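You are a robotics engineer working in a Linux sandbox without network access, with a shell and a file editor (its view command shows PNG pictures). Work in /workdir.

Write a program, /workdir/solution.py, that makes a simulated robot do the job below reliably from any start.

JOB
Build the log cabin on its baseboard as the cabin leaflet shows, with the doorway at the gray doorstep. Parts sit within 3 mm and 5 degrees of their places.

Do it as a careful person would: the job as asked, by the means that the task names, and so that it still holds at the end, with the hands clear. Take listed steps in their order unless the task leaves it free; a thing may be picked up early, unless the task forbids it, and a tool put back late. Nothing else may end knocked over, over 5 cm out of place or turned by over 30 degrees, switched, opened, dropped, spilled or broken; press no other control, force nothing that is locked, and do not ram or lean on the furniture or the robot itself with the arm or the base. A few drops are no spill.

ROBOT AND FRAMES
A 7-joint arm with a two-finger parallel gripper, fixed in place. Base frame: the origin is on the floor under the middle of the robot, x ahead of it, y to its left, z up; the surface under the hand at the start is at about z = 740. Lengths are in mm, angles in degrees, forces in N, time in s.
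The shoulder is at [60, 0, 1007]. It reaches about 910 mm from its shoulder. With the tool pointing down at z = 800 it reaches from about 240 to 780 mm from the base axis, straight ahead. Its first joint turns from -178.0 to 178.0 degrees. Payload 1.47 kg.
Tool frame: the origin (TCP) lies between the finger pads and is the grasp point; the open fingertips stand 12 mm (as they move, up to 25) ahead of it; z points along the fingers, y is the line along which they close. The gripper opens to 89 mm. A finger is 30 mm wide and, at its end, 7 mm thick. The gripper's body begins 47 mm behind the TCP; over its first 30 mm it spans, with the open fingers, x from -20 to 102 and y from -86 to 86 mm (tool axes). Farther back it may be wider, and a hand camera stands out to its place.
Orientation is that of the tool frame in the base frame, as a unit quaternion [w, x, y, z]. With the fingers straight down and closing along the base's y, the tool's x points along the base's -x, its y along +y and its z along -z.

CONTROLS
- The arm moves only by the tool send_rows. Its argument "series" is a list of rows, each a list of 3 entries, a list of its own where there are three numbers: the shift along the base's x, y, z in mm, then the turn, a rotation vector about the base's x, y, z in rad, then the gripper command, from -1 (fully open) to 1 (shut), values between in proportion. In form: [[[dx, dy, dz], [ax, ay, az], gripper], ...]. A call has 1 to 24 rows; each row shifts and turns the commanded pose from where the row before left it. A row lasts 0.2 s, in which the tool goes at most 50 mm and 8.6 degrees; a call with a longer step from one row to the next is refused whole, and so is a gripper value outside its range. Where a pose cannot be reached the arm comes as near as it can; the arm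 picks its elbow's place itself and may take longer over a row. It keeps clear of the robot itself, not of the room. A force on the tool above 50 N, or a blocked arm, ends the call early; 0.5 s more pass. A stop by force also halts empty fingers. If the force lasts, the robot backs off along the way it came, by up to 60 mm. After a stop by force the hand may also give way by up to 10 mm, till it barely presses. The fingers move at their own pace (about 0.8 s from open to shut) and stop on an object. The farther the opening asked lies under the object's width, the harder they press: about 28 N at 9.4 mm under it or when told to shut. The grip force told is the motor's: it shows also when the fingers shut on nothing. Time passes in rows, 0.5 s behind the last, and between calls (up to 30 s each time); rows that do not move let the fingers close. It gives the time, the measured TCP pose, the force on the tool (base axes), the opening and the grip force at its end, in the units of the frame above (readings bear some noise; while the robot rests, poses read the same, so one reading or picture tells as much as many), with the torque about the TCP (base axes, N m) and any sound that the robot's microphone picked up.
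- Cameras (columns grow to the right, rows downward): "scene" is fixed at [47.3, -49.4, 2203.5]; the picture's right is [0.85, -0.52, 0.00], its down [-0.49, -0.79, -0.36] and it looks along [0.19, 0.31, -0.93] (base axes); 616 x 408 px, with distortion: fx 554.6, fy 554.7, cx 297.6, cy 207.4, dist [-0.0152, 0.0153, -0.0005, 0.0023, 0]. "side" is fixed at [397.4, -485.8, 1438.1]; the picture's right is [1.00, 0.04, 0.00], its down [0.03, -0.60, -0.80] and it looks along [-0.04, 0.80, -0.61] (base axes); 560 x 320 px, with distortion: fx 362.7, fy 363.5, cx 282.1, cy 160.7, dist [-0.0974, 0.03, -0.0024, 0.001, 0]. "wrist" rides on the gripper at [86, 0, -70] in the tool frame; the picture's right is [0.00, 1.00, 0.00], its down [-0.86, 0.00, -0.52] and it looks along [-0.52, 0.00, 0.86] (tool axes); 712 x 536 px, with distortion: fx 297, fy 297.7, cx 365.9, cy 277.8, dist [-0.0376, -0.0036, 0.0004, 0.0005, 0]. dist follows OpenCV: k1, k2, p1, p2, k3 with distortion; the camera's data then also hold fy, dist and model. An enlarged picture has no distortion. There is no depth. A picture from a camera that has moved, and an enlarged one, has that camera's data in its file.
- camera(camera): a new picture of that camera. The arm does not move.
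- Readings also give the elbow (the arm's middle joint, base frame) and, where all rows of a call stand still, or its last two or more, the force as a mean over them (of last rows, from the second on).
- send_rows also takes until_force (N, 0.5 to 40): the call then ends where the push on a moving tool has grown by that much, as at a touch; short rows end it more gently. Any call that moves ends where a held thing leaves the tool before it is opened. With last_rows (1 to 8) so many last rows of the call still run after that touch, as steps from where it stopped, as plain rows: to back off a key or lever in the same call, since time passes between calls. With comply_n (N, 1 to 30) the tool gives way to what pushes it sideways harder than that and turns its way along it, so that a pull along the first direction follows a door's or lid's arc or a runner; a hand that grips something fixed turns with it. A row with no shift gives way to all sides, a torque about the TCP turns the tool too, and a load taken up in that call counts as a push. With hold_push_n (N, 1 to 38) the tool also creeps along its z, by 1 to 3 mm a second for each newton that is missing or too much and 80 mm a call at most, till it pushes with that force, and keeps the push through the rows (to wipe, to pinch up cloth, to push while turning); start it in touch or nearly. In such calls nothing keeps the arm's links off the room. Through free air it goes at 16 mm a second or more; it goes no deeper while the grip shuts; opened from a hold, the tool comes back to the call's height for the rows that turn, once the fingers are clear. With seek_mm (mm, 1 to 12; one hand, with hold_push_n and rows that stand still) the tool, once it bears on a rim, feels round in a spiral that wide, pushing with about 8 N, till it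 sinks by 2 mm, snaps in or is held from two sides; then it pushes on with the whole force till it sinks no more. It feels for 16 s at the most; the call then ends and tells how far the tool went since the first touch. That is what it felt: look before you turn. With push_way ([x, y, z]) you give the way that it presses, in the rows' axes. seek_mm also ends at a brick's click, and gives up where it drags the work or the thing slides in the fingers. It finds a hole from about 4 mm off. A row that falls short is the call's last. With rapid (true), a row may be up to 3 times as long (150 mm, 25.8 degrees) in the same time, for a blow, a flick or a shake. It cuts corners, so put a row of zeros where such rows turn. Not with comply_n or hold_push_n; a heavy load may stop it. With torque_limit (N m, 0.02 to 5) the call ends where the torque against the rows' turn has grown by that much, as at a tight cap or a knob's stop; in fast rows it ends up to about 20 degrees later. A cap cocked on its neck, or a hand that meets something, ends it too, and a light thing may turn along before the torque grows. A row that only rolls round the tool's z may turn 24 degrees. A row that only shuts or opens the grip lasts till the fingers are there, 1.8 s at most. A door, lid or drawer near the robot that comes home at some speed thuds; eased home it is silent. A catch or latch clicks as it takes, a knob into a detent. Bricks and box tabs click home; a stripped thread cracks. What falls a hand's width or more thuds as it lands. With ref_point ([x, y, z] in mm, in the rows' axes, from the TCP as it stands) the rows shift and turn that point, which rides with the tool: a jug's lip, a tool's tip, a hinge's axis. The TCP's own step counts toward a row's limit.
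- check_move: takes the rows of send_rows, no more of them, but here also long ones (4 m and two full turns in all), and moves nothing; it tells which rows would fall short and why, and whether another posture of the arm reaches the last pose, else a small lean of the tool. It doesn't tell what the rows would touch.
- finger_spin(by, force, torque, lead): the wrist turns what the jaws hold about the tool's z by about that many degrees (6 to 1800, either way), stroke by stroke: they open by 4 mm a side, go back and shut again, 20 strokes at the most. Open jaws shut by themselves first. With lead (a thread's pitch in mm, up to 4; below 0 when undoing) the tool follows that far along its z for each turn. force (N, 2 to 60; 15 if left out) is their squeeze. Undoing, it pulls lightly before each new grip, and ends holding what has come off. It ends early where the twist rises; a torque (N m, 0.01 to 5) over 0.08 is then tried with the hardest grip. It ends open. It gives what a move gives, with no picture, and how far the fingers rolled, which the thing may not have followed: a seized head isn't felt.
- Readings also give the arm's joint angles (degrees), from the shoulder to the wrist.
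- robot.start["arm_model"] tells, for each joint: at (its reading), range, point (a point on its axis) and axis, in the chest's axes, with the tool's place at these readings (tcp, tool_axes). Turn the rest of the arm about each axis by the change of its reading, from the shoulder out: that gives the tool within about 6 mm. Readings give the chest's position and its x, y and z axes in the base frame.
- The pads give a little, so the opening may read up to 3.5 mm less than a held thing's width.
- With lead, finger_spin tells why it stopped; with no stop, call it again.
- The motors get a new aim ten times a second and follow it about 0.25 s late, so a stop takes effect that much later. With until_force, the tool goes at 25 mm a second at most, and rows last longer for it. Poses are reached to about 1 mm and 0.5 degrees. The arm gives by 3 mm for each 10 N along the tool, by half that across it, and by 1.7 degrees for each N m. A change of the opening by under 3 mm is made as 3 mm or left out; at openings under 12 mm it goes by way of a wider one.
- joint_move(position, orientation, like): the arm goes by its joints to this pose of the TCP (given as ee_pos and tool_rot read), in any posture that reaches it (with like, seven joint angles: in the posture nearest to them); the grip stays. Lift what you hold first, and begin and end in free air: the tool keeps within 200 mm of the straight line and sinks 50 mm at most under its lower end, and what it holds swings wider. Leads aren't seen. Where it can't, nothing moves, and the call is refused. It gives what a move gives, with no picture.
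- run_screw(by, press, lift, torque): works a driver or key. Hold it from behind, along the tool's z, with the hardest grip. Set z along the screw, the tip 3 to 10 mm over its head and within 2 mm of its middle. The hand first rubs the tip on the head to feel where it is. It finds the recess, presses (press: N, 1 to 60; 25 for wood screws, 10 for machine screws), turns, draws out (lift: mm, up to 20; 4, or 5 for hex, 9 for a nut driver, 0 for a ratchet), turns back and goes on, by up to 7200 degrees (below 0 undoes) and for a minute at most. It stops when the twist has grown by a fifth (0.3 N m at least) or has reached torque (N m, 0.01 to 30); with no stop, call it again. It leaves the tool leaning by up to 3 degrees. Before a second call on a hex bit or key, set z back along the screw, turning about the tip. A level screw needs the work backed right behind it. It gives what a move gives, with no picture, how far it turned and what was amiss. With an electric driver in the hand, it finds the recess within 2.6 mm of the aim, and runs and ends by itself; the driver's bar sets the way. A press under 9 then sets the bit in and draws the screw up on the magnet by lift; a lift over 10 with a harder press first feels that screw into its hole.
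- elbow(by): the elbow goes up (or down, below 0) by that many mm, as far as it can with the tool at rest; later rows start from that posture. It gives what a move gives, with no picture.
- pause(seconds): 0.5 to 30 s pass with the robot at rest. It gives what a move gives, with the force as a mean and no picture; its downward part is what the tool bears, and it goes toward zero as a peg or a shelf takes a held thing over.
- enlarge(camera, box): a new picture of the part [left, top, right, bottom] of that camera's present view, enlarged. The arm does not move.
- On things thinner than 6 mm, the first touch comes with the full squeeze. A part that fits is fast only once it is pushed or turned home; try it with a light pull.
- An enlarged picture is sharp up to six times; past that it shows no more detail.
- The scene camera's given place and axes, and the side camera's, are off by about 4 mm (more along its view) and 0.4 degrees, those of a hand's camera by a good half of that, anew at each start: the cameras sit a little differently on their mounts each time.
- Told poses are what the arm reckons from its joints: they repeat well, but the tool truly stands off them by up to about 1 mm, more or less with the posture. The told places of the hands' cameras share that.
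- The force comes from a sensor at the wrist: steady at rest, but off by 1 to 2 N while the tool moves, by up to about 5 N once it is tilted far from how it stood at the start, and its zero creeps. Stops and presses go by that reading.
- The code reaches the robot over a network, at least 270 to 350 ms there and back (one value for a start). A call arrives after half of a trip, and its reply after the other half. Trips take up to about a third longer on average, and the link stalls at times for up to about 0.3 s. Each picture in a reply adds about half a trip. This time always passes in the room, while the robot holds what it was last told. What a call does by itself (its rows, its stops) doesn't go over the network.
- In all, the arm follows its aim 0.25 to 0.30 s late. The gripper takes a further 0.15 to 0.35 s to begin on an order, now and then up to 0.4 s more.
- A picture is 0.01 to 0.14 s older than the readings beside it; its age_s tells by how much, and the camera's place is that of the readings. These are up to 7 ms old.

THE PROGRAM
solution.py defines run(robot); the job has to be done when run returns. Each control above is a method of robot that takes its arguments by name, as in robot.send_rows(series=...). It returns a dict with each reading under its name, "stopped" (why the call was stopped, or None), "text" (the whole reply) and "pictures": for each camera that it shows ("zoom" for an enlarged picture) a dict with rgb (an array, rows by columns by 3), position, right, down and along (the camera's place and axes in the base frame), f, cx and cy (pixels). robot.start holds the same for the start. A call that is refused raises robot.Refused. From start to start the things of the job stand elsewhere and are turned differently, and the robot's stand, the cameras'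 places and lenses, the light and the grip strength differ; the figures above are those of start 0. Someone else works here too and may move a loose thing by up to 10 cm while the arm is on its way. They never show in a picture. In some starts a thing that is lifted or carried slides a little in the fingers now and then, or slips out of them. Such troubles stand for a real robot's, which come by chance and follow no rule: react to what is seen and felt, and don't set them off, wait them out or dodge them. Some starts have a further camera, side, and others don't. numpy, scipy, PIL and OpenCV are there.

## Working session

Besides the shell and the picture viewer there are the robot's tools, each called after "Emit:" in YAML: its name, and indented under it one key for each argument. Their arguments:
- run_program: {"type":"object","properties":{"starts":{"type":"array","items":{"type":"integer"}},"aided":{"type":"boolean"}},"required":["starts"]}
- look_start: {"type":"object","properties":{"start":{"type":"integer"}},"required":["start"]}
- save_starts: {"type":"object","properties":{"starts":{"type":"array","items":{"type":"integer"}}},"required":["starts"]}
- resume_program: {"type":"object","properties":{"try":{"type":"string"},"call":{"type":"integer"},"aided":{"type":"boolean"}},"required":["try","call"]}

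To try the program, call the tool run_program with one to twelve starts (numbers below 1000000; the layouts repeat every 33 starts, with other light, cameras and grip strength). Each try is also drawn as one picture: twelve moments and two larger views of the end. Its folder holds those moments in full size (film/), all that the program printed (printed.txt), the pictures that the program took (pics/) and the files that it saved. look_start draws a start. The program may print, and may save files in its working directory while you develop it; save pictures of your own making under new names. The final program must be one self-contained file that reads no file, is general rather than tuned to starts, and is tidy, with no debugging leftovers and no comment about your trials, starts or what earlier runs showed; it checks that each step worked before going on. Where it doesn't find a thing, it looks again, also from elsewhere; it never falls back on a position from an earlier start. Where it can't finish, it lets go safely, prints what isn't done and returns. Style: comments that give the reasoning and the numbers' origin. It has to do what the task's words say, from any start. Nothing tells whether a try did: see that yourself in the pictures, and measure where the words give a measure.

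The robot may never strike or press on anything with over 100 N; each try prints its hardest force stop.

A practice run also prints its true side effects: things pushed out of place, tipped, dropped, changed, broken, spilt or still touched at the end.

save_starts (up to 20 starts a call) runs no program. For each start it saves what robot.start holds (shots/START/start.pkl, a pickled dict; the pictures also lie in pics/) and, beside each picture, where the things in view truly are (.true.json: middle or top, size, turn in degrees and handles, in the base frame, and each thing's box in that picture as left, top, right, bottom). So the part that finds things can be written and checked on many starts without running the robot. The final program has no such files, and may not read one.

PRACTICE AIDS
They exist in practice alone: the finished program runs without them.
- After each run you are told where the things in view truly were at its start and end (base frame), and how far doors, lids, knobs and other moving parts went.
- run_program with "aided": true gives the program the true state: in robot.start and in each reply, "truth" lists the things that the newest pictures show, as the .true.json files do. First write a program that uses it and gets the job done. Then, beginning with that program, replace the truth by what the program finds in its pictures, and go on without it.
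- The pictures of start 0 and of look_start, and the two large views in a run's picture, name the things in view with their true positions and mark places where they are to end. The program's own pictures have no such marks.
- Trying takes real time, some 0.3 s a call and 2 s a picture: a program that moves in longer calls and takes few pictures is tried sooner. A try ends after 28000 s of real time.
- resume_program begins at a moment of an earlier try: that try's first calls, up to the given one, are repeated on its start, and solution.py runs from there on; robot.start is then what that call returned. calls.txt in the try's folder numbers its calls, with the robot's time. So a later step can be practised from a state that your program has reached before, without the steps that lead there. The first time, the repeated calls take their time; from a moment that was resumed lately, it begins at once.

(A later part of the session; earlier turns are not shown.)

```bash
cd /workdir; f(){ grep -v "^   h \|^ee_pos\|^tool_rot\|^   to \|^   at \|unwind\|[0-9] fetch" runs/$1/log.txt | cut -c1-175; }; echo "## 118"; f 053_start118 | grep -B4 -A12 "SLIP" | head -24; echo "## 122"; f 053_start122 | grep -B8 -A16 " ! " | head -44
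```

```text
## 118
672 == lower back roof slat off 0.31 [ 0.1 -0.   0.5  1.5  0.2  0.2] m 0.74 t 1164
678  examine slat [433.  230.2 760.1] yaw 135.7 pitch -0.0 roll -0.0 m 0.59
687  pick slat [433.  230.  760.1] yaw 135.5 pitch -0.0 roll -0.0 m 0.73 hold [-12.   0.  23.] lean 0 open 44.6 -> 32.8
   ! 688 send_rows stopped in row 14: the held thing left the tool; the commanded pose is now the measured one [0.2, -0.4, 0.7]
   SLIP at [357.2 333.4 883.8] t 1193.6 since grip 6.9 opening 0.0
TROUBLE With 3 parts to go: stopped in row 14: the held thing left the tool; the commanded pose is now the measured one.
689  stock: missing {'slat': 1} surplus {}
722  stock done: missing {} surplus {} []
729 == lower back roof slat off 0.32 [0.  0.2 0.4 1.6 0.2 0.2] m 0.73 t 1256
735  examine slat [355.8 318.5 749.6] yaw 45.5 pitch 0.1 roll -21.5 m 0.67
744  shove [443.7 401.8 774.2] [381.3 338.4 774.2]
751  examine slat [335.4 305.1 751.9] yaw 45.2 pitch 0.3 roll 151.0 m 0.59
760  shove [426.6 385.2 775.3] [378.  336.2 775.3]
767  examine slat [313.2 282.6 748.6] yaw 45.3 pitch 0.2 roll 162.8 m 0.59
776  drag [313.2 282.6 784.9] [290.  263.5 784.9] 
782  examine slat [290.8 260.1 748.8] yaw 45.4 pitch 0.3 roll 162.7 m 0.73
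TROUBLE With 3 parts to go: the roof slat can't be gripped.
## 122
747 == lower front roof slat off 0.48 [-1.3  0.2  0.5  1.7  0.1  0.1] m 0.75 t 1339
754  examine slat [ 377.5 -156.7  760. ] yaw 92.9 pitch -0.0 roll -0.0 m 0.53
763  pick slat [ 377.8 -157.3  760. ] yaw 92.6 pitch -0.0 roll -0.0 m 0.71 hold [-12.   0.  23.] lean 0 open 52.6 -> 32.8
766  line_up dhold [-0.35, -0.17, -0.05, 0.0, -0.01, -0.02] m 0.74 dbase [-0.0, -0.04, 0.03] m 0.76
778 == upper back roof slat off 0.23 [ 0.2  0.5  0.2  1.1 -0.2 -0.2] m 0.71 t 1394
785  examine slat [ 434.2 -154.1  760. ] yaw 92.9 pitch -0.0 roll -0.0 m 0.55
794  pick slat [ 434.6 -154.6  760. ] yaw 93.1 pitch -0.0 roll -0.0 m 0.69 hold [-12.   0.  23.] lean 0 open 44.6 -> 32.8
798  line_up dhold [-0.61, -0.16, -0.16, 0.0, 0.28, -0.04] m 0.76 dbase [1.25, 0.41, -0.22] m 0.76
   ! 802 send_rows stopped in row 1: the force on the tool passed its limit at 50 N (the readings are from after the stop); the commanded pose is now the measured one [0.8, 0.
TROUBLE With 1 parts to go: the upper front roof slat isn't to be seen in its seat.
TROUBLE With 1 parts to go: the roof slat isn't where it was seen.
825  stock: missing {'slat': 1} surplus {}
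877  stock done: missing {} surplus {} ['slat [397.6 108.  865.1] yaw 87.6 pitch -0.1 roll 147.8 m 0.60']
883  examine slat [397.1 108.  865. ] yaw 87.6 pitch -0.0 roll 152.7 m 0.50
890 == upper front roof slat off 1.10 [-0.7  2.1 -2.4 -1.7  0.1  0.1] m 0.44 t 1580
898  shove [504.8 178.7 849.7] [495.7 179.1 849.7]
906  shove [498.2  26.8 849.7] [489.1  27.2 849.7]
913 == upper front roof slat off 0.53 [-0.5 -1.3  0.9 -1.3  0.1 -0. ] m 0.71 t 1618
919 == lower back roof slat off 0.64 [ 1.3  1.4 -0.3 -0.2  0.1  0.1] m 0.76 t 1626
926 == lower front roof slat off 0.47 [-1.2 -0.3  0.7 -0.8  0.1  0.1] m 0.79 t 1635
932 == upper back roof slat off 0.76 [ 1.   2.  -0.3  1.9  0.1 -0. ] m 0.67 t 1643
938 == upper front roof slat off 0.55 [-0.6 -1.3  0.9 -1.5  0.  -0. ] m 0.70 t 1651
PRINT The cabin is built; each part was seen in its seat.
END
```

```bash
cd /workdir; ls dev; wc -l dev/*.py; cat dev/60_plan.py
```

```text
10_base.py
20_shapes.py
25_seats.py
30_vision.py
35_world.py
40_arm.py
50_scout.py
60_plan.py
70_build.py
dbg.py
e1.py
e2.py
e3.py
e4.py
e5.py
e6.py
e7.py
load.py
mk.sh
res.sh
xlib.py
zz_debug.py
    87 dev/10_base.py
   211 dev/20_shapes.py
    51 dev/25_seats.py
   251 dev/30_vision.py
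   540 dev/35_world.py
   180 dev/40_arm.py
   266 dev/50_scout.py
   280 dev/60_plan.py
   388 dev/70_build.py
    37 dev/dbg.py
    20 dev/e1.py
    34 dev/e2.py
    34 dev/e3.py
    20 dev/e4.py
    19 dev/e5.py
    23 dev/e6.py
    55 dev/e7.py
     2 dev/load.py
    46 dev/xlib.py
   123 dev/zz_debug.py
  2667 total
# ---------------------------------------------------------------- grips and ways

HOVER = 50.0                       # the hand comes to a part, and leaves it, straight over this way
APPROACH = 36.0                    # from so high a part is lowered into its seat: nearly two logs
FINGER_W = 30.0
PUSH_GAP = 6.0                     # so far behind a part the fingers come down to push it
OVERHANG = 2.5                     # how far past a ledge the middle of a part's weight is let go


class Grip:
    """A way to take a part across its section, and the opening to come with."""

    def __init__(self, body, tool, hold, width, opening):
        self.body, self.width, self.opening = body, width, opening
        self.tool = tool           # the tool's pose in the part's frame
        self.hold = hold           # the part's pose in the tool frame, once the pads have shut

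    @property
    def T(self):
        return self.body.T @ self.tool


def grips(world, body, for_seating):
    """The grips on a part, best first.

    For seating, the pads lie flat on the part, and its end (a doorway log's notched one) lies
    45 to 97 mm ahead, where the camera measures it well.
    """
    half = body.size[0] / 2
    best = {"door": -13.0}.get(body.kind, max(0.0, half - 88))
    stations = [best + s * gap for gap in (0, 5, 10, 18, 30, 45, 62, 80) for s in (-1, 1)][1:]
    rises = {"slat": (1.5, 2.5), "gable": (13.0, 22.0)}.get(body.kind, (2.5, 6.0, 10.5))
    if not body.upright:
        rises = (2.5, 6.0)
        if body.kind == "gable":                               # foot to apex, or foot to lip
            rises, stations = (2.5, 6.0, 10.5), (0, -7, 7, -half - 1, half + 1)
    pitches = (0, -10, 10, -20, 20) if for_seating else (0, -15, 15, -30, 30, -45, 45)
    rolls = (0,) if for_seating else (0, -10, 10, -20, 20)
    if not for_seating and abs((body.T @ body.resting)[2, 1]) > 0.4:
        rolls += (-40, 40)                                     # it leans, so the pads must turn it
    spares = (12.0, 6.0) if body.match > 0.55 else (20.0, 12.0, 6.0)
    # A doorway log is short enough to be taken by its ends too.
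    flips = (0, 180, 90, 270) if body.kind == "door" and not for_seating else (0, 180)
    options = itertools.product(flips, stations, rises, pitches, rolls, spares)

    def cost(option):
        flip, along, rise, pitch, roll, spare = option
        return (abs(along - best) / 20 + rises.index(rise) + abs(pitch) / 15 + abs(roll) / 5
                + 1.5 * spares.index(spare) + wrists[flip] / 200 + flip % 180 / 20
                + 6 * failures[flip, along])

    frames = {flip: body.resting @ turn(z=flip) for flip in flips}
    wrists = {flip: abs(wrap(heading((body.T @ F)[:3, 0]) - bearing(body.middle)))
              for flip, F in frames.items()}
    # Where a grip has failed, something unseen may be in the way.
    failures = {(flip, along): sum(math.dist(carry(body.T @ F, [along, 0, 0])[:2], miss[:2, 3]) < 25
                                   for miss in world.misses)
                for flip, F in frames.items() for along in stations}
    sections = {}
    for flip, along, rise, pitch, roll, spare in sorted(options, key=cost):
        if abs(along) > (13 if flip % 180 else half + 1) or for_seating and (
                not 45 <= half - along <= 97 or body.kind == "door" and flip):
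            continue
        if (flip, along) not in sections:
            points = carry(inv(frames[flip]), body.shape.at)
            across = points[abs(points[:, 0] - along) < 15, 1]
            sections[flip, along] = across.min(), across.max(), points[:, 2].min()
        low, high, under = sections[flip, along]
        # `rise` is the height of the fingertips' lowest corner over the part's underside.
        height = under + rise + 15 * abs(math.sin(math.radians(pitch))) \
            + (high - low) / 2 * abs(math.sin(math.radians(roll)))
        tips = frames[flip] @ shift(along, (low + high) / 2, height)
        hand = turn(y=pitch) @ turn(x=180) @ shift(z=-tip_ahead(high - low))
        tool = tips @ turn(x=roll) @ hand
        # Each pad has to reach 3 mm down a side of the part.
        x, y, z = carry(inv(tool), body.shape.at).T
        pinched = y[(abs(x) < 14) & (z < tip_ahead(high - low) - 3)]
        if min(pinched.max(initial=0), -pinched.min(initial=0)) > (high - low) / 2 - 2:
            # Rolled pads may or may not turn the part with them, so half of the roll is assumed.
            yield Grip(body, tool, inv(tips @ turn(x=roll / 2) @ hand), high - low,
                       min(FULL_OPEN, high - low + spare + 0.4 * abs(roll)))


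def is_free(world, grip):
    """Do the hand, on its way in and as it shuts, and the part, on its way out, stay clear?"""
    body, hand = grip.body, hand_points(round(grip.opening))
    way = [grip.T @ shift(z=-back) for back in (0, 12, 28, HOVER)]
    return (all(world.clearance(carry(T, hand), (), 2) >= 1.3 for T in way)
            and world.clearance(carry(grip.T, hand_points(round(grip.width))), [body], 2) >= 1.3
            and all(world.clearance(carry(T @ inv(grip.tool), body.shape.at[::4]), [body], 2) > 0
                    for T in way[1:])
            and max(strain(way[0]), strain(way[-1])) < 0.95
            and all(abs(twist(inv(miss) @ grip.T)).max() > 8 for miss in world.misses))


def any_grip(world, body):
    options = grips(world, body, for_seating=False)
    return next((grip for grip in options if is_free(world, grip)), None)


def is_near(world, body, seat):
    """Does the part lie in its seat, or a slat at least in line with it?"""
    offs = [twist(inv(world.base.T @ seat.T @ twin) @ body.T) for twin in TWINS[seat.kind]]
    limits = [30 if seat.kind == "slat" else 4, 4, 4, 10, 5, 5]
    return any((abs(off) < limits).all() for off in offs)


def seating(world, seat, grip):
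    """The pose, in the baseboard's frame, in which a part so gripped can be let go; or None."""
    hand = hand_points(round(grip.width + 8))
    for entry in seat.entries:
        over = shift(*APPROACH * (world.base.T @ entry)[:3, 2])
        poses = [entry @ twin for twin in TWINS[seat.kind]]
        tools = [(world.base.T @ pose @ inv(grip.hold), pose) for pose in poses]
        for T, pose in sorted(tools, key=lambda pair: strain(pair[0])):
            if T[2, 2] < -0.7 and max(strain(T), strain(over @ T)) < 0.95 and all(
                    world.clearance(carry(T @ shift(z=-back), hand), [grip.body], 2) > 0.4
                    for back in (0, 10, 25)):
                return pose
    return None


def free_spots(world, body):
    """Poses in which the part would lie as now, but level, clear of all and easy to reach."""
    under = carry(inv(body.resting), body.shape.points)[:, 2].min()
    spots = carry(world.table, [(u, v, 0) for u in range(-560, 561, 20)
                                for v in range(60 - int(TABLE[1] / 2), 61, 20)])
    spots = [spot for spot in spots if not world.behind_cabin(spot)]
    for spot in sorted(spots, key=lambda p: abs(radius(p) - 480) + math.dist(p, body.middle) / 4):
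        for swing in (0, 180, 90, -90):
            T = (shift(*spot[:2], world.ground(spot[None])[0] - under)
                 @ turn(z=heading(world.table[:3, 0]) + swing) @ inv(body.resting))
            points = carry(T, body.shape.at[::4])
            if np.ptp(world.ground(points)) == 0 and world.has_room(points, 22.0, body):
                # An upright part is to go to its seat from there, by one of the best grips.
                best = itertools.islice(grips(world, Body(body.kind, T), for_seating=True), 12)
                if not body.upright or any(is_free(world, grip) for grip in best):
                    yield T


def ledge_spots(world, body):
    """Poses on the boards' edges from which a lying part rolls off once it is let go.

    The 9 mm drop gives a log a quarter turn; a gable, whose foot is to overhang, stays leaning
    on the edge.
    """
    lying = inv(body.resting)
    low = carry(lying, body.shape.points).min(0)
    weight = carry(lying, body.shape.weight)
    spots = []
    for board, yaw, flip in itertools.product(world.boards, (0, 90, 180, 270), (0, 180)):
        pose = turn(z=flip) @ shift(0, -weight[1], -low[2]) @ lying
        if body.kind != "gable" or pose[1, 2] > 0:
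            half = abs(carry(turn(z=yaw), board.shape.high))
            reach = half[0] + 0.6 * low[0]
            for along in np.arange(-reach, reach, 15.0):
                edge = board.T @ turn(z=yaw) @ shift(along, -half[1] - OVERHANG, BOARD_H)
                beyond = max(0.0, abs(along) - low[0] + 5 - half[0])   # past the board's corner
                spots.append((abs(radius(edge[:3, 3]) - 480) + 15 * beyond, edge, pose))
    for _, edge, pose in sorted(spots, key=lambda spot: spot[0]):
        points = carry(pose, body.shape.at[::4])
        swept = carry(edge, np.vstack([points, points - [0, 16, 5], points - [0, 32, 5]]))
        if not (world.on_table(swept, 10) and world.has_room(swept, 12.0, body)):
            continue
        way = righting(edge @ pose) if body.kind == "gable" else ()
        if all(strain(T) < 0.8 and world.clearance(carry(T, hand_points(0)), (), 2) > 1.3
               for T in way):
            yield edge @ pose


def pushing(*frames):
    """Tool poses that have the shut fingers' narrow side at each frame, facing along its x."""
    ways = [[T @ shift(-FINGER_W / 2, 0, tip_ahead(0)) @ upright_hand(yaw) for T in frames]
            for yaw in (0, 180)]
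    return min(ways, key=lambda way: max(map(strain, way)))


def righting(T):
    """The way on which the shut fingers stand up a gable that was let go on a ledge.

    As the gable rises round the ledge, its foot's upper edge goes from 25 mm before the ledge
    and 13 mm up, first inward and then steeply down. The fingers follow that edge, which would
    jam if it had to slide along them.
    """
    weight = carry(T, SHAPES["gable"].weight) - (GABLE_W / 2 + BOARD_H) * UP
    ledge = shift(*weight) @ turn(z=heading(T[:3, 2])) @ shift(x=OVERHANG)
    return pushing(*(ledge @ shift(-gap, 0, height)
                     for gap, height in ((40, 10), (19, 9.5), (16, 2.5), (13, 2.5))))


def nudges(world, body, seat, past):
    """The ways on which the shut fingers push a gable or slat along to its seat, or so far past.

    Across the roof a slat goes with the gables, so these are held to less than half the tolerance.
    """
    error = (body.T - world.base.T @ seat.T)[:3, 3]
    gables = [(other, 2.0, 0) for other in SEATS if other.kind == "gable"]
    jobs = {"gable": [(seat, 1.3, past)], "slat": gables + [(seat, 1.6, past)]}
    for pushed, limit, beyond in jobs.get(seat.kind, ()):
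        place = world.base.T @ pushed.T
        off = error @ place[:3, 0]
        if abs(off) > limit:
            end = (shift(*place[:3, 3]) @ turn(z=heading(-off * place[:3, 0]))
                   @ shift(SHAPES[pushed.kind].low[0], 0, -4))
            yield pushing(end @ shift(x=-abs(off) - PUSH_GAP), end @ shift(x=beyond))


def pushes(body):
    """Headings, and tool poses from which the shut fingers could push a part that way."""
    for lean, aside, rise, yaw, way in itertools.product(
            (0, -20, 20), (0, -4, 4), (3.0, 10.5), (90, -90, 0, 180), (90, 270, 0, 180)):
        ahead = heading(body.T[:3, 0]) + way
        points = carry(turn(z=-ahead) @ body.T, body.shape.at)
        tail = points[points[:, 0] < points[:, 0].min() + (8 if way % 180 else 3)]
        behind = PUSH_GAP + (7 if yaw % 180 else FINGER_W / 2)
        if rise < np.ptp(tail[:, 2]) - 2.8:
            tips = shift(tail[:, 0].min() - behind, tail[:, 1].mean() + aside,
                         tail[:, 2].min() + rise)
            yield ahead, (turn(z=ahead) @ tips @ turn(x=lean) @ shift(z=tip_ahead(0))
                          @ upright_hand(yaw))


def drags(body):
    """Headings, and tool poses from which the shut fingers could come down on a part to drag it."""
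    top = shift(*body.middle[:2], body.points[:, 2].max() + 4) @ turn(z=heading(body.T[:3, 0]))
    ways = [90, 270] + [way + slant for slant in (0, -6, 6, -15, 15, -35, 35) for way in (0, 180)]
    for lean, station, yaw, way in itertools.product(
            (0, -12, 12, -24, 24), (0, -0.25, 0.25, -0.45, 0.45), (0, 180), ways):
        yield heading(body.T[:3, 0]) + way, (top @ shift(x=station * body.size[0]) @ turn(x=lean)
                                             @ shift(z=tip_ahead(0)) @ upright_hand(yaw))


def freeing(world, body):
    """How the shut fingers move a hemmed-in part: whether they drag, and from where to where.

    They go as far as it takes for a grip or else, off the baseboard, to where it has most room.
    """
    here = body.T
    # A sample of the grips is enough, and one that is found so has some room to spare.
    sample = list(grips(world, body, for_seating=False))
    sample = sample[::1 + len(sample) // 400]

    @functools.lru_cache(None)
    def outcome(ahead, distance):
        """None if the part can't go so far; else 1000 if it can be gripped there, or its room."""
        points = carry(turn(z=-ahead) @ here, body.shape.at)
        points = points[points[:, 2] > points[:, 2].min() + 3]
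        if world.raised(body):                 # only its nose can run into something
            points = points[points[:, 0] > points[:, 0].max() - 10]
        gaps = [world.clearance(carry(turn(z=ahead) @ shift(x=gone), points), [body], 2)
                for gone in range(0, distance + 1, 5)]
        # The part may brush along what it lies against.
        if min(gaps) < min(0.0, gaps[0]) - 1.5 or not world.on_table(
                body.middle + distance * level(ahead), 40):
            return None
        body.T = shift(*distance * level(ahead)) @ here
        worth = 1000 if any(is_free(world, grip) for grip in sample) else world.room_round(body)
        body.T = here
        return worth

    best = world.room_round(body) + 2 if not world.on_base(body) else 999, None
    ways = [(False, PUSH_GAP + 3, *way) for way in pushes(body)]
    ways += [(True, 0, *way) for way in drags(body) if not world.raised(body)]
    for drag, slack, ahead, start in ways:
        if strain(start) > 0.9 or any(
                world.clearance(carry(start @ shift(z=-back), hand_points(0)), (), 2) < 1
                for back in (0, 20, HOVER)):
            continue
        for distance in (10, 20, 30, 45, 60, 80, 100, 120, 140):
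            end = shift(*(distance + slack) * level(ahead)) @ start
            if (strain(end) > 0.9 or world.clearance(carry(end, hand_points(0)), [body], 2) < 0
                    or outcome(ahead, distance) is None):
                break
            if outcome(ahead, distance) > best[0]:
                best = outcome(ahead, distance), (drag, start, end)
            if best[0] == 1000:
                return best[1]
    return best[1]
```

```bash
cd /workdir; cat dev/70_build.py
```

```text
# ---------------------------------------------------------------- handling the parts

def surroundings(body, spare):
    low, high = body.shape.low - spare, body.shape.high + spare
    return carry(body.T, box(low[0], high[0], low[1], high[1], low[2], high[2]))


class Handler(Scout):
    """Picks parts up, sets them down and pushes them."""

    def __init__(self, robot):
        super().__init__(robot)
        self.width = 0.0           # the opening with which the held part was taken
        self.used = []             # where parts were set down since the last one went to its seat

    def pick(self, grip, skew=3.0):
        """Takes a part up. It may be `skew` mm wider between the pads than when it lies square."""
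        body, arm = grip.body, self.arm
        arm.grip(grip.opening)
        self.travel(grip.T @ shift(z=-HOVER))
        self.world.misses.append(grip.T)           # till the part is seen to come along
        # A last look, as someone may have moved the part while the arm was on its way.
        seen = body.T
        view = self.shot(surroundings(body, 30))
        dark = np.median(view.sample(view.project(body.points[None])[0]).max(2)) < 25
        fit_along(body, [view], SLIDING, self.world.cabin + self.world.loose, shift(*body.middle))
        if dark and body.match < 0.45:
            body.T = seen                          # the hand's own shadow hides it
        elif body.match < 0.15 or abs(body.points - carry(seen, body.shape.points)).max() > 5:
            body.T = seen
            raise Trouble(f"the {body.name} isn't where it was seen")
        T = grip.T
        self.go(T @ shift(z=-28))
        self.go(T, step=4.0, until_force=5)
        arm.grip(0.0)
        if not 0.45 * grip.width < arm.opening < grip.opening - 3.5:
            raise Trouble(f"the fingers shut to {arm.opening:.0f} mm on the {body.name}")
        self.world.loose.remove(body)
        self.held, self.hold, self.width, body.aloft = body, grip.hold, arm.opening, True
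        # The usual clearance allows for a log to slide down the pads. A gable reaches 38 mm up
        # between them, and can slide 25 mm farther without falling out.
        self.droop = 25.0 if body.kind == "gable" and body.upright else 0.0
        # The part may be caught under another, so the first of the way is felt.
        self.go(T @ shift(z=-8), step=4.0, until_force=8)
        self.go(T @ shift(z=-HOVER), step=15.0)
        self.check_hold()
        self.world.misses.pop()
        # The pads give, so that the opening may read up to 3.5 mm less than the width.
        if not -4.2 < self.width - grip.width < skew:
            raise Trouble(f"the {body.name} has turned between the pads")

    def check_hold(self):
        if self.arm.opening < self.width - 4:
            raise Trouble(f"the {self.held.name} slipped out")

    def let_go(self, spare=8.0):
        """Opens the fingers a little. The part counts as loose where the hand had it."""
        body, self.held = self.held, None
        body.T, body.aloft = self.arm.pose @ self.hold, False
        self.world.loose.append(body)
        self.arm.grip(min(FULL_OPEN, self.width + spare + 1))
        return body

    def withdraw(self):
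        """Draws the fingers straight back; over the back slope the arm's reach cuts that short."""
        ways = [self.arm.aim @ shift(z=-back) for back in (HOVER, 40, 30, 22)]
        self.go(self.arm.aim @ shift(z=-8), step=8.0)
        self.go(next((T for T in ways if strain(T) < 0.97), ways[-1]))

    def put(self, spots):
        """Sets the held part down on the first of the spots that suits the hand; gives its pose.

        A spot that has just been used has led nowhere, and is passed over. If none is left, it
        will do, and the fingers may touch down before the part, which then sinks the last bit.
        """
        world, hand = self.world, hand_points(round(self.width + 11))
        demands = (3, 0.8, self.used), (12, 0.95, ())
        for pose, lift, ease, used in ((pose, *demand) for demand in demands
                                       for pose in spots(world, self.held)):
            T = pose @ inv(self.hold)
            way = [shift(z=lift) @ T @ shift(z=-back) for back in (0, 20, HOVER)]
            if all(math.dist(pose[:3, 3], spot) > 25 for spot in used) and all(
                    strain(P) < ease and world.clearance(carry(P, hand), (), 2) > 1.3 for P in way):
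                break
        else:
            raise Trouble(f"there is no room to set the {self.held.name} down")
        self.used.append(pose[:3, 3])
        self.travel(shift(z=30 + self.droop) @ T)
        self.check_hold()
        # A part that has slid in the fingers may land early.
        if not self.arm.move(shift(z=8) @ T, step=4.0, until_force=4):
            self.arm.move(shift(z=-6) @ T, step=1.5, until_force=4)
        self.check_hold()
        self.let_go(10.0)
        self.arm.settle()
        self.withdraw()
        return pose

    def shove(self, start, *way):
        """Pushes with the shut fingers from a tool pose through further ones."""
        self.arm.grip(0.0)
        self.travel(start @ shift(z=-HOVER))
        self.go(start @ shift(z=-25))
        self.go(start, step=4.0, until_force=5)
        self.arm.move(*way, step=2.5, until_force=6)
        self.go(shift(*10 * unit((start - way[-1])[:3, 3])) @ self.arm.aim, step=4.0)
        self.withdraw()

    def drag(self, start, end):
        """Presses lightly on a part with the shut fingers, whose pads take it along."""
        self.arm.grip(0.0)
        self.travel(start @ shift(z=-HOVER))
        self.go(start @ shift(z=-15))
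        if self.arm.move(shift(z=-9) @ start, step=1.5, until_force=3):
            self.arm.move(shift(*(end - start)[:3, 3]) @ self.arm.aim, step=2.5, hold_push_n=5)
        self.arm.move(self.arm.aim @ shift(z=-15), step=8.0)
        self.arm.settle(1.0)                       # holding the push has shifted the commanded pose
        self.withdraw()

    def free_hand(self):
        """Backs off after a step has failed, and sets down what the hand still holds."""
        arm = self.arm
        arm.settle()
        if self.held and arm.opening < self.width - 4:
            self.held = None
        if not self.held and arm.asked == 0 and arm.opening > 4:
            arm.grip(min(FULL_OPEN, arm.opening + 9))
        self.droop = 40.0                          # the part may have slid or swivelled unseen
        for _ in range(3):
            if self.room(arm.pose, enough=20.0) < 20:
                arm.move(arm.aim @ shift(z=-30), step=5.0, until_force=15)
        if self.world.cabin_lost:
            self.world.relocate(self.survey(self.world.table))
        if self.held:
            self.put(free_spots)


# ---------------------------------------------------------------- building

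def share_of_tolerance(off):
    """A misfit as a share of the 3 mm and 5 degrees that the job allows."""
    return max(np.linalg.norm(off[:3]) / 3.0, np.linalg.norm(off[3:]) / 5.0)


class Builder(Handler):
    """Sets the parts into the cabin, one seat after the other."""

    def __init__(self, robot):
        super().__init__(robot)
        self.checked = True        # whether the cabin was looked at since it may have been jogged
        self.settings = collections.Counter()      # how often a part was let go in each seat

    def find_cabin(self, views, trust=1.0):
        """Measures where the cabin stands. Its height is known by touch.

        Only the baseboard is fitted, as walls that have drifted would draw the fit along.
        """
        world, before = self.world, self.world.base.T
        fit([world.base], views, [3, 3, 0.01, 0.01, 0.01, 0.7],
            world.placed + world.loose + [self.held] * bool(self.held), (4, 2, 1.2))
        seen, world.base.T = world.base.T, before
        if world.cabin_lost:
            raise Trouble("the baseboard isn't where it was seen")
        moved = np.linalg.norm((seen - before)[:3, 3]) > 2.5       # more than a picture can err
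        world.move_cabin(seen if moved else blend(before, seen, trust))

    def line_up(self, pose):
        """Measures the held part and the cabin in one picture; gives the tool's pose for seating.

        For that a part is held beside its wall, and a slat past the roof's end, so that it
        stands out against other colours.
        """
        world, body = self.world, self.held
        place = world.base.T @ pose
        T = place @ inv(self.hold)
        axis, gap, away = (0, 32, T[:3, 0]) if body.kind == "slat" else (
            1, 38, (place - world.base.T)[:3, 3])
        aside = gap * unit(place[:3, axis] * [1, 1, 0]) * np.sign(place[:3, axis] @ away)
        self.travel(eased(shift(*aside + 70 * UP) @ T))
        self.check_hold()
        view = self.shot(carry(self.arm.aim, box(-20, 130, -85, 85, 80, 80)))
        self.check_hold()
        body.T = view.tool @ self.hold
        # One slanting view errs by some 0.5 mm, nearly as much as the arm, so it counts in part.
        self.find_cabin([view], 0.6)
        # The pads leave the part free only to slide and swivel between them.
        give, pads = 0.3 if body.kind == "slat" else 1.0, view.tool @ shift(z=15)
        before = body.T
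        fit_along(body, [view], [5, 0.5, give, 0.2, 1.5 * give, 0.3], world.cabin, pads)
        self.hold = inv(view.tool) @ body.T
        # A part that sits as it was taken shows half of its outline or more. One picture can't well
        # tell a large slide from a swivel; a new grip settles that.
        if body.match < 0.45 or abs(twist(inv(pads) @ body.T @ inv(before) @ pads)).max() > 3:
            raise Trouble(f"the {body.name} has slid in the fingers")
        # The blur round a part's end makes it seem 0.4 mm farther ahead than it is.
        return world.base.T @ pose @ inv(self.hold) @ shift(x=0.4)

    def set_in(self, seat, pose):
        """Lowers the held part into its seat, and lets go once it has sunk all the way."""
        # The notches have 0.7 mm of play, which adds up from course to course. The first try aims
        # halfway to where the notches below were seen, and later ones by that play to each side.
        drift = self.world.drift_under(seat)
        for share, along, across in ((0.5, 0, 0), (1, 0, 0), (1, 0.7, 0), (1, -0.7, 0),
                                     (1, 0, 0.7), (1, 0, -0.7)):
            aim = shift(*share * drift) @ pose @ shift(along, across)
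            T = self.line_up(aim)
            up = (self.world.base.T @ pose)[:3, 2] * np.sign(pose[2, 2])
            self.go(shift(*(APPROACH + self.droop) * up) @ T, step=25.0)
            if self.arm.move(shift(*13 * up) @ T, step=5.0, until_force=6):
                raise Trouble(f"something is in the way of the {seat.name}")
            # A slat isn't pressed down, which would twist it out of the fingers.
            depth = 0 if seat.kind == "slat" else 4
            touched = self.arm.move(shift(*-depth * up) @ T, step=1.2, until_force=4)
            self.check_hold()
            # A log whose notch has missed stays 4.9 mm high, or half that on its round shoulder.
            if (self.arm.pose - T)[:3, 3] @ up < 2.0 and (touched or not depth):
                if depth:
                    self.draw_to(T[:3, 3] + self.world.base.T[:3, :3] @ (pose - aim)[:3, 3])
                self.settings[seat] += 1
                self.used.clear()
                body = self.let_go()
                self.withdraw()
                return body
            self.go(shift(*26 * up) @ T, step=10.0)
        raise Trouble(f"the {seat.name} doesn't go in")

    def draw_to(self, point):
        """Draws a part that has sunk in sideways to its true place; the wall below follows."""
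        way = (point - self.arm.pose[:3, 3]) * [1, 1, 0]
        if np.linalg.norm(way) > 0.5:
            self.go(shift(*way) @ self.arm.aim, step=2.0)

    def misfit(self, body, seat):
        """Looks at a part in the cabin; gives how far it is off its seat, along its own axes."""
        world = self.world
        views = self.look_across(body)
        self.find_cabin(views)
        place = min((world.base.T @ seat.T @ twin for twin in TWINS[seat.kind]),
                    key=lambda T: np.linalg.norm(T - body.T))
        body.T = place
        if seat.kind == "slat":
            fit_along(body, views, [3, 3, 3, 3, 2, 2], world.cabin, None)
        else:
            fit([body], views, [3, 3, 3, 0.3, 2, 2], world.cabin, (5, 2.5, 1.2))
        if body.match < 0.4:
            raise Trouble(f"the {seat.name} isn't to be seen in its seat")
        return twist(inv(place) @ body.T)

    def accept(self, body, seat, strict=False):
        """Counts the part as built in if it is seen in its seat, after a nudge if need be."""
        world = self.world
        off = self.misfit(body, seat)
        for past in (0, 1, 2):
            ways = list(nudges(world, body, seat, past))
            if not ways or share_of_tolerance(off * [0, 1, 1, 1, 1, 1]) > 1.5:
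                break
            for way in ways:
                self.shove(*way)
            off = self.misfit(body, seat)
        body.error = share_of_tolerance(off)
        # The measurement is good to about 0.5 mm, so a strict look keeps that in hand. A slat that
        # lies flat against its stop would gain nothing by being set anew.
        if body.error > (1.5 if seat.kind == "slat" else 0.83 if strict else 1.0):
            return False
        world.loose.remove(body)
        world.placed.append(body)
        body.seat = seat
        if seat.kind != "slat":
            body.drift = (inv(world.base.T) @ body.T - seat.T)[:3, 3] * [1, 1, 0]
            body.T = world.base.T @ seat.T
        return True

    def check_cabin(self):
        """Looks again at the parts that may have been jogged. Those amiss count as loose again."""
        for body in self.world.topmost:
            self.accept(self.world.unseat(body), body.seat)
        self.checked = True

    def prepare(self, body):
        """Does the next thing that is needed before a part can be taken for its seat."""
        world, tight = self.world, self.world.tightened()
        grip = any_grip(world, body) or any_grip(tight, body)
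        way = None if grip else freeing(tight, body)
        if not (grip or way) and body in world.strays and world.placed:
            # If it has fallen where the walls shut it in, the newest part comes off again.
            tight.placed = []
            if world.on_base(body) or any_grip(tight, body):
                return self.prepare(world.unseat(world.placed[-1]))
        if way:
            (self.drag if way[0] else self.shove)(*way[1:])
        elif not grip:
            raise Trouble(f"the {body.name} can't be gripped")
        elif body.upright:
            self.pick(grip)
            self.put(free_spots)
        else:
            self.pick(grip)
            pose = self.put(ledge_spots)
            if body.kind == "gable":
                self.shove(*righting(pose))

    def advance(self):
        """Fills the next seat, or does one thing that is needed first."""
        world = self.world
        # Whatever lies loose by the cabin or on other parts is in the way, and goes first.
        strays = world.strays if world.vacant else []
        if not (strays or self.checked):
            return self.check_cabin()
        seat = world.vacant[0]
        parts = strays or [body for body in world.loose if body.kind == seat.kind]
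        if not parts:
            raise Trouble(f"no {NAMES[seat.kind]} is to be seen")
        body = self.examine(min(parts, key=lambda part: (
            not world.raised(part), not part.upright, radius(part.middle))))
        if body.kind != seat.kind or len(strays) > 1:
            return self.prepare(body)
        strict = self.settings[seat] < 2
        if strays and is_near(world, body, seat) and self.accept(body, seat, strict):
            return None
        for grip in grips(world, body, for_seating=True) if body.upright else ():
            pose = seating(world, seat, grip) if is_free(world, grip) else None
            if pose is not None:
                self.pick(grip, skew=0.8)
                self.checked &= len(world.vacant) > 1      # the whole roof gets a last look
                return self.accept(self.set_in(seat, pose), seat, strict)
        return self.prepare(body)

    def recover(self, again):
        """Frees the hand after a trouble, and makes the map good if there is reason to doubt it."""
        self.free_hand()
        if self.world.missing:
            self.checked = False                   # a part may have fallen on the cabin
        if self.world.missing or self.world.surplus or again:
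            self.take_stock()

    def build(self):
        """Works through the seats, with a bounded number of tries for each."""
        rounds, troubles = collections.Counter(), collections.Counter()
        shaken = False
        while self.undone or not self.checked:
            stage = len(self.undone)
            rounds[stage] += 1
            if rounds[stage] > 30 or troubles[stage] > 9:
                return
            try:
                if not self.mapped:
                    self.map_table()
                elif shaken:
                    self.recover(troubles[stage] > 1)
                shaken = False
                self.advance()
            except (Trouble, self.robot.Refused, ValueError, cv2.error) as trouble:
                # The last two come from fits to pictures that show next to nothing.
                print(f"With {stage} parts to go: {trouble}.")
                troubles[stage] += 1
                shaken = True

    @property
    def undone(self):
        return self.world.vacant if self.mapped else SEATS

    def retire(self):
        """Leaves the hand empty and high over the table."""
        arm = self.arm
        with contextlib.suppress(Trouble, self.robot.Refused):
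            if self.held:
                self.free_hand()
        if self.held:
            # No free spot was to be had, so the part goes down where the hand is.
            arm.move(shift(z=TABLE_Z - arm.aim[2, 3]) @ arm.aim, step=5.0, until_force=4)
            self.let_go()
        arm.move(eased(shift(z=max(0.0, HIGH - arm.aim[2, 3])) @ arm.aim))


def run(robot):
    builder = Builder(robot)
    try:
        builder.build()
    finally:
        builder.retire()
    faults = [f"the {seat.name} isn't in" for seat in builder.undone]
    if builder.mapped:
        faults += [f"the {body.seat.name} is off its place" for body in builder.world.placed
                   if body.error > 1]
    if not (faults or builder.checked):
        faults = ["the roof didn't get its last look"]
    print("Not done: " + "; ".join(faults) + "." if faults else
          "The cabin is built; each part was seen in its seat.")
```

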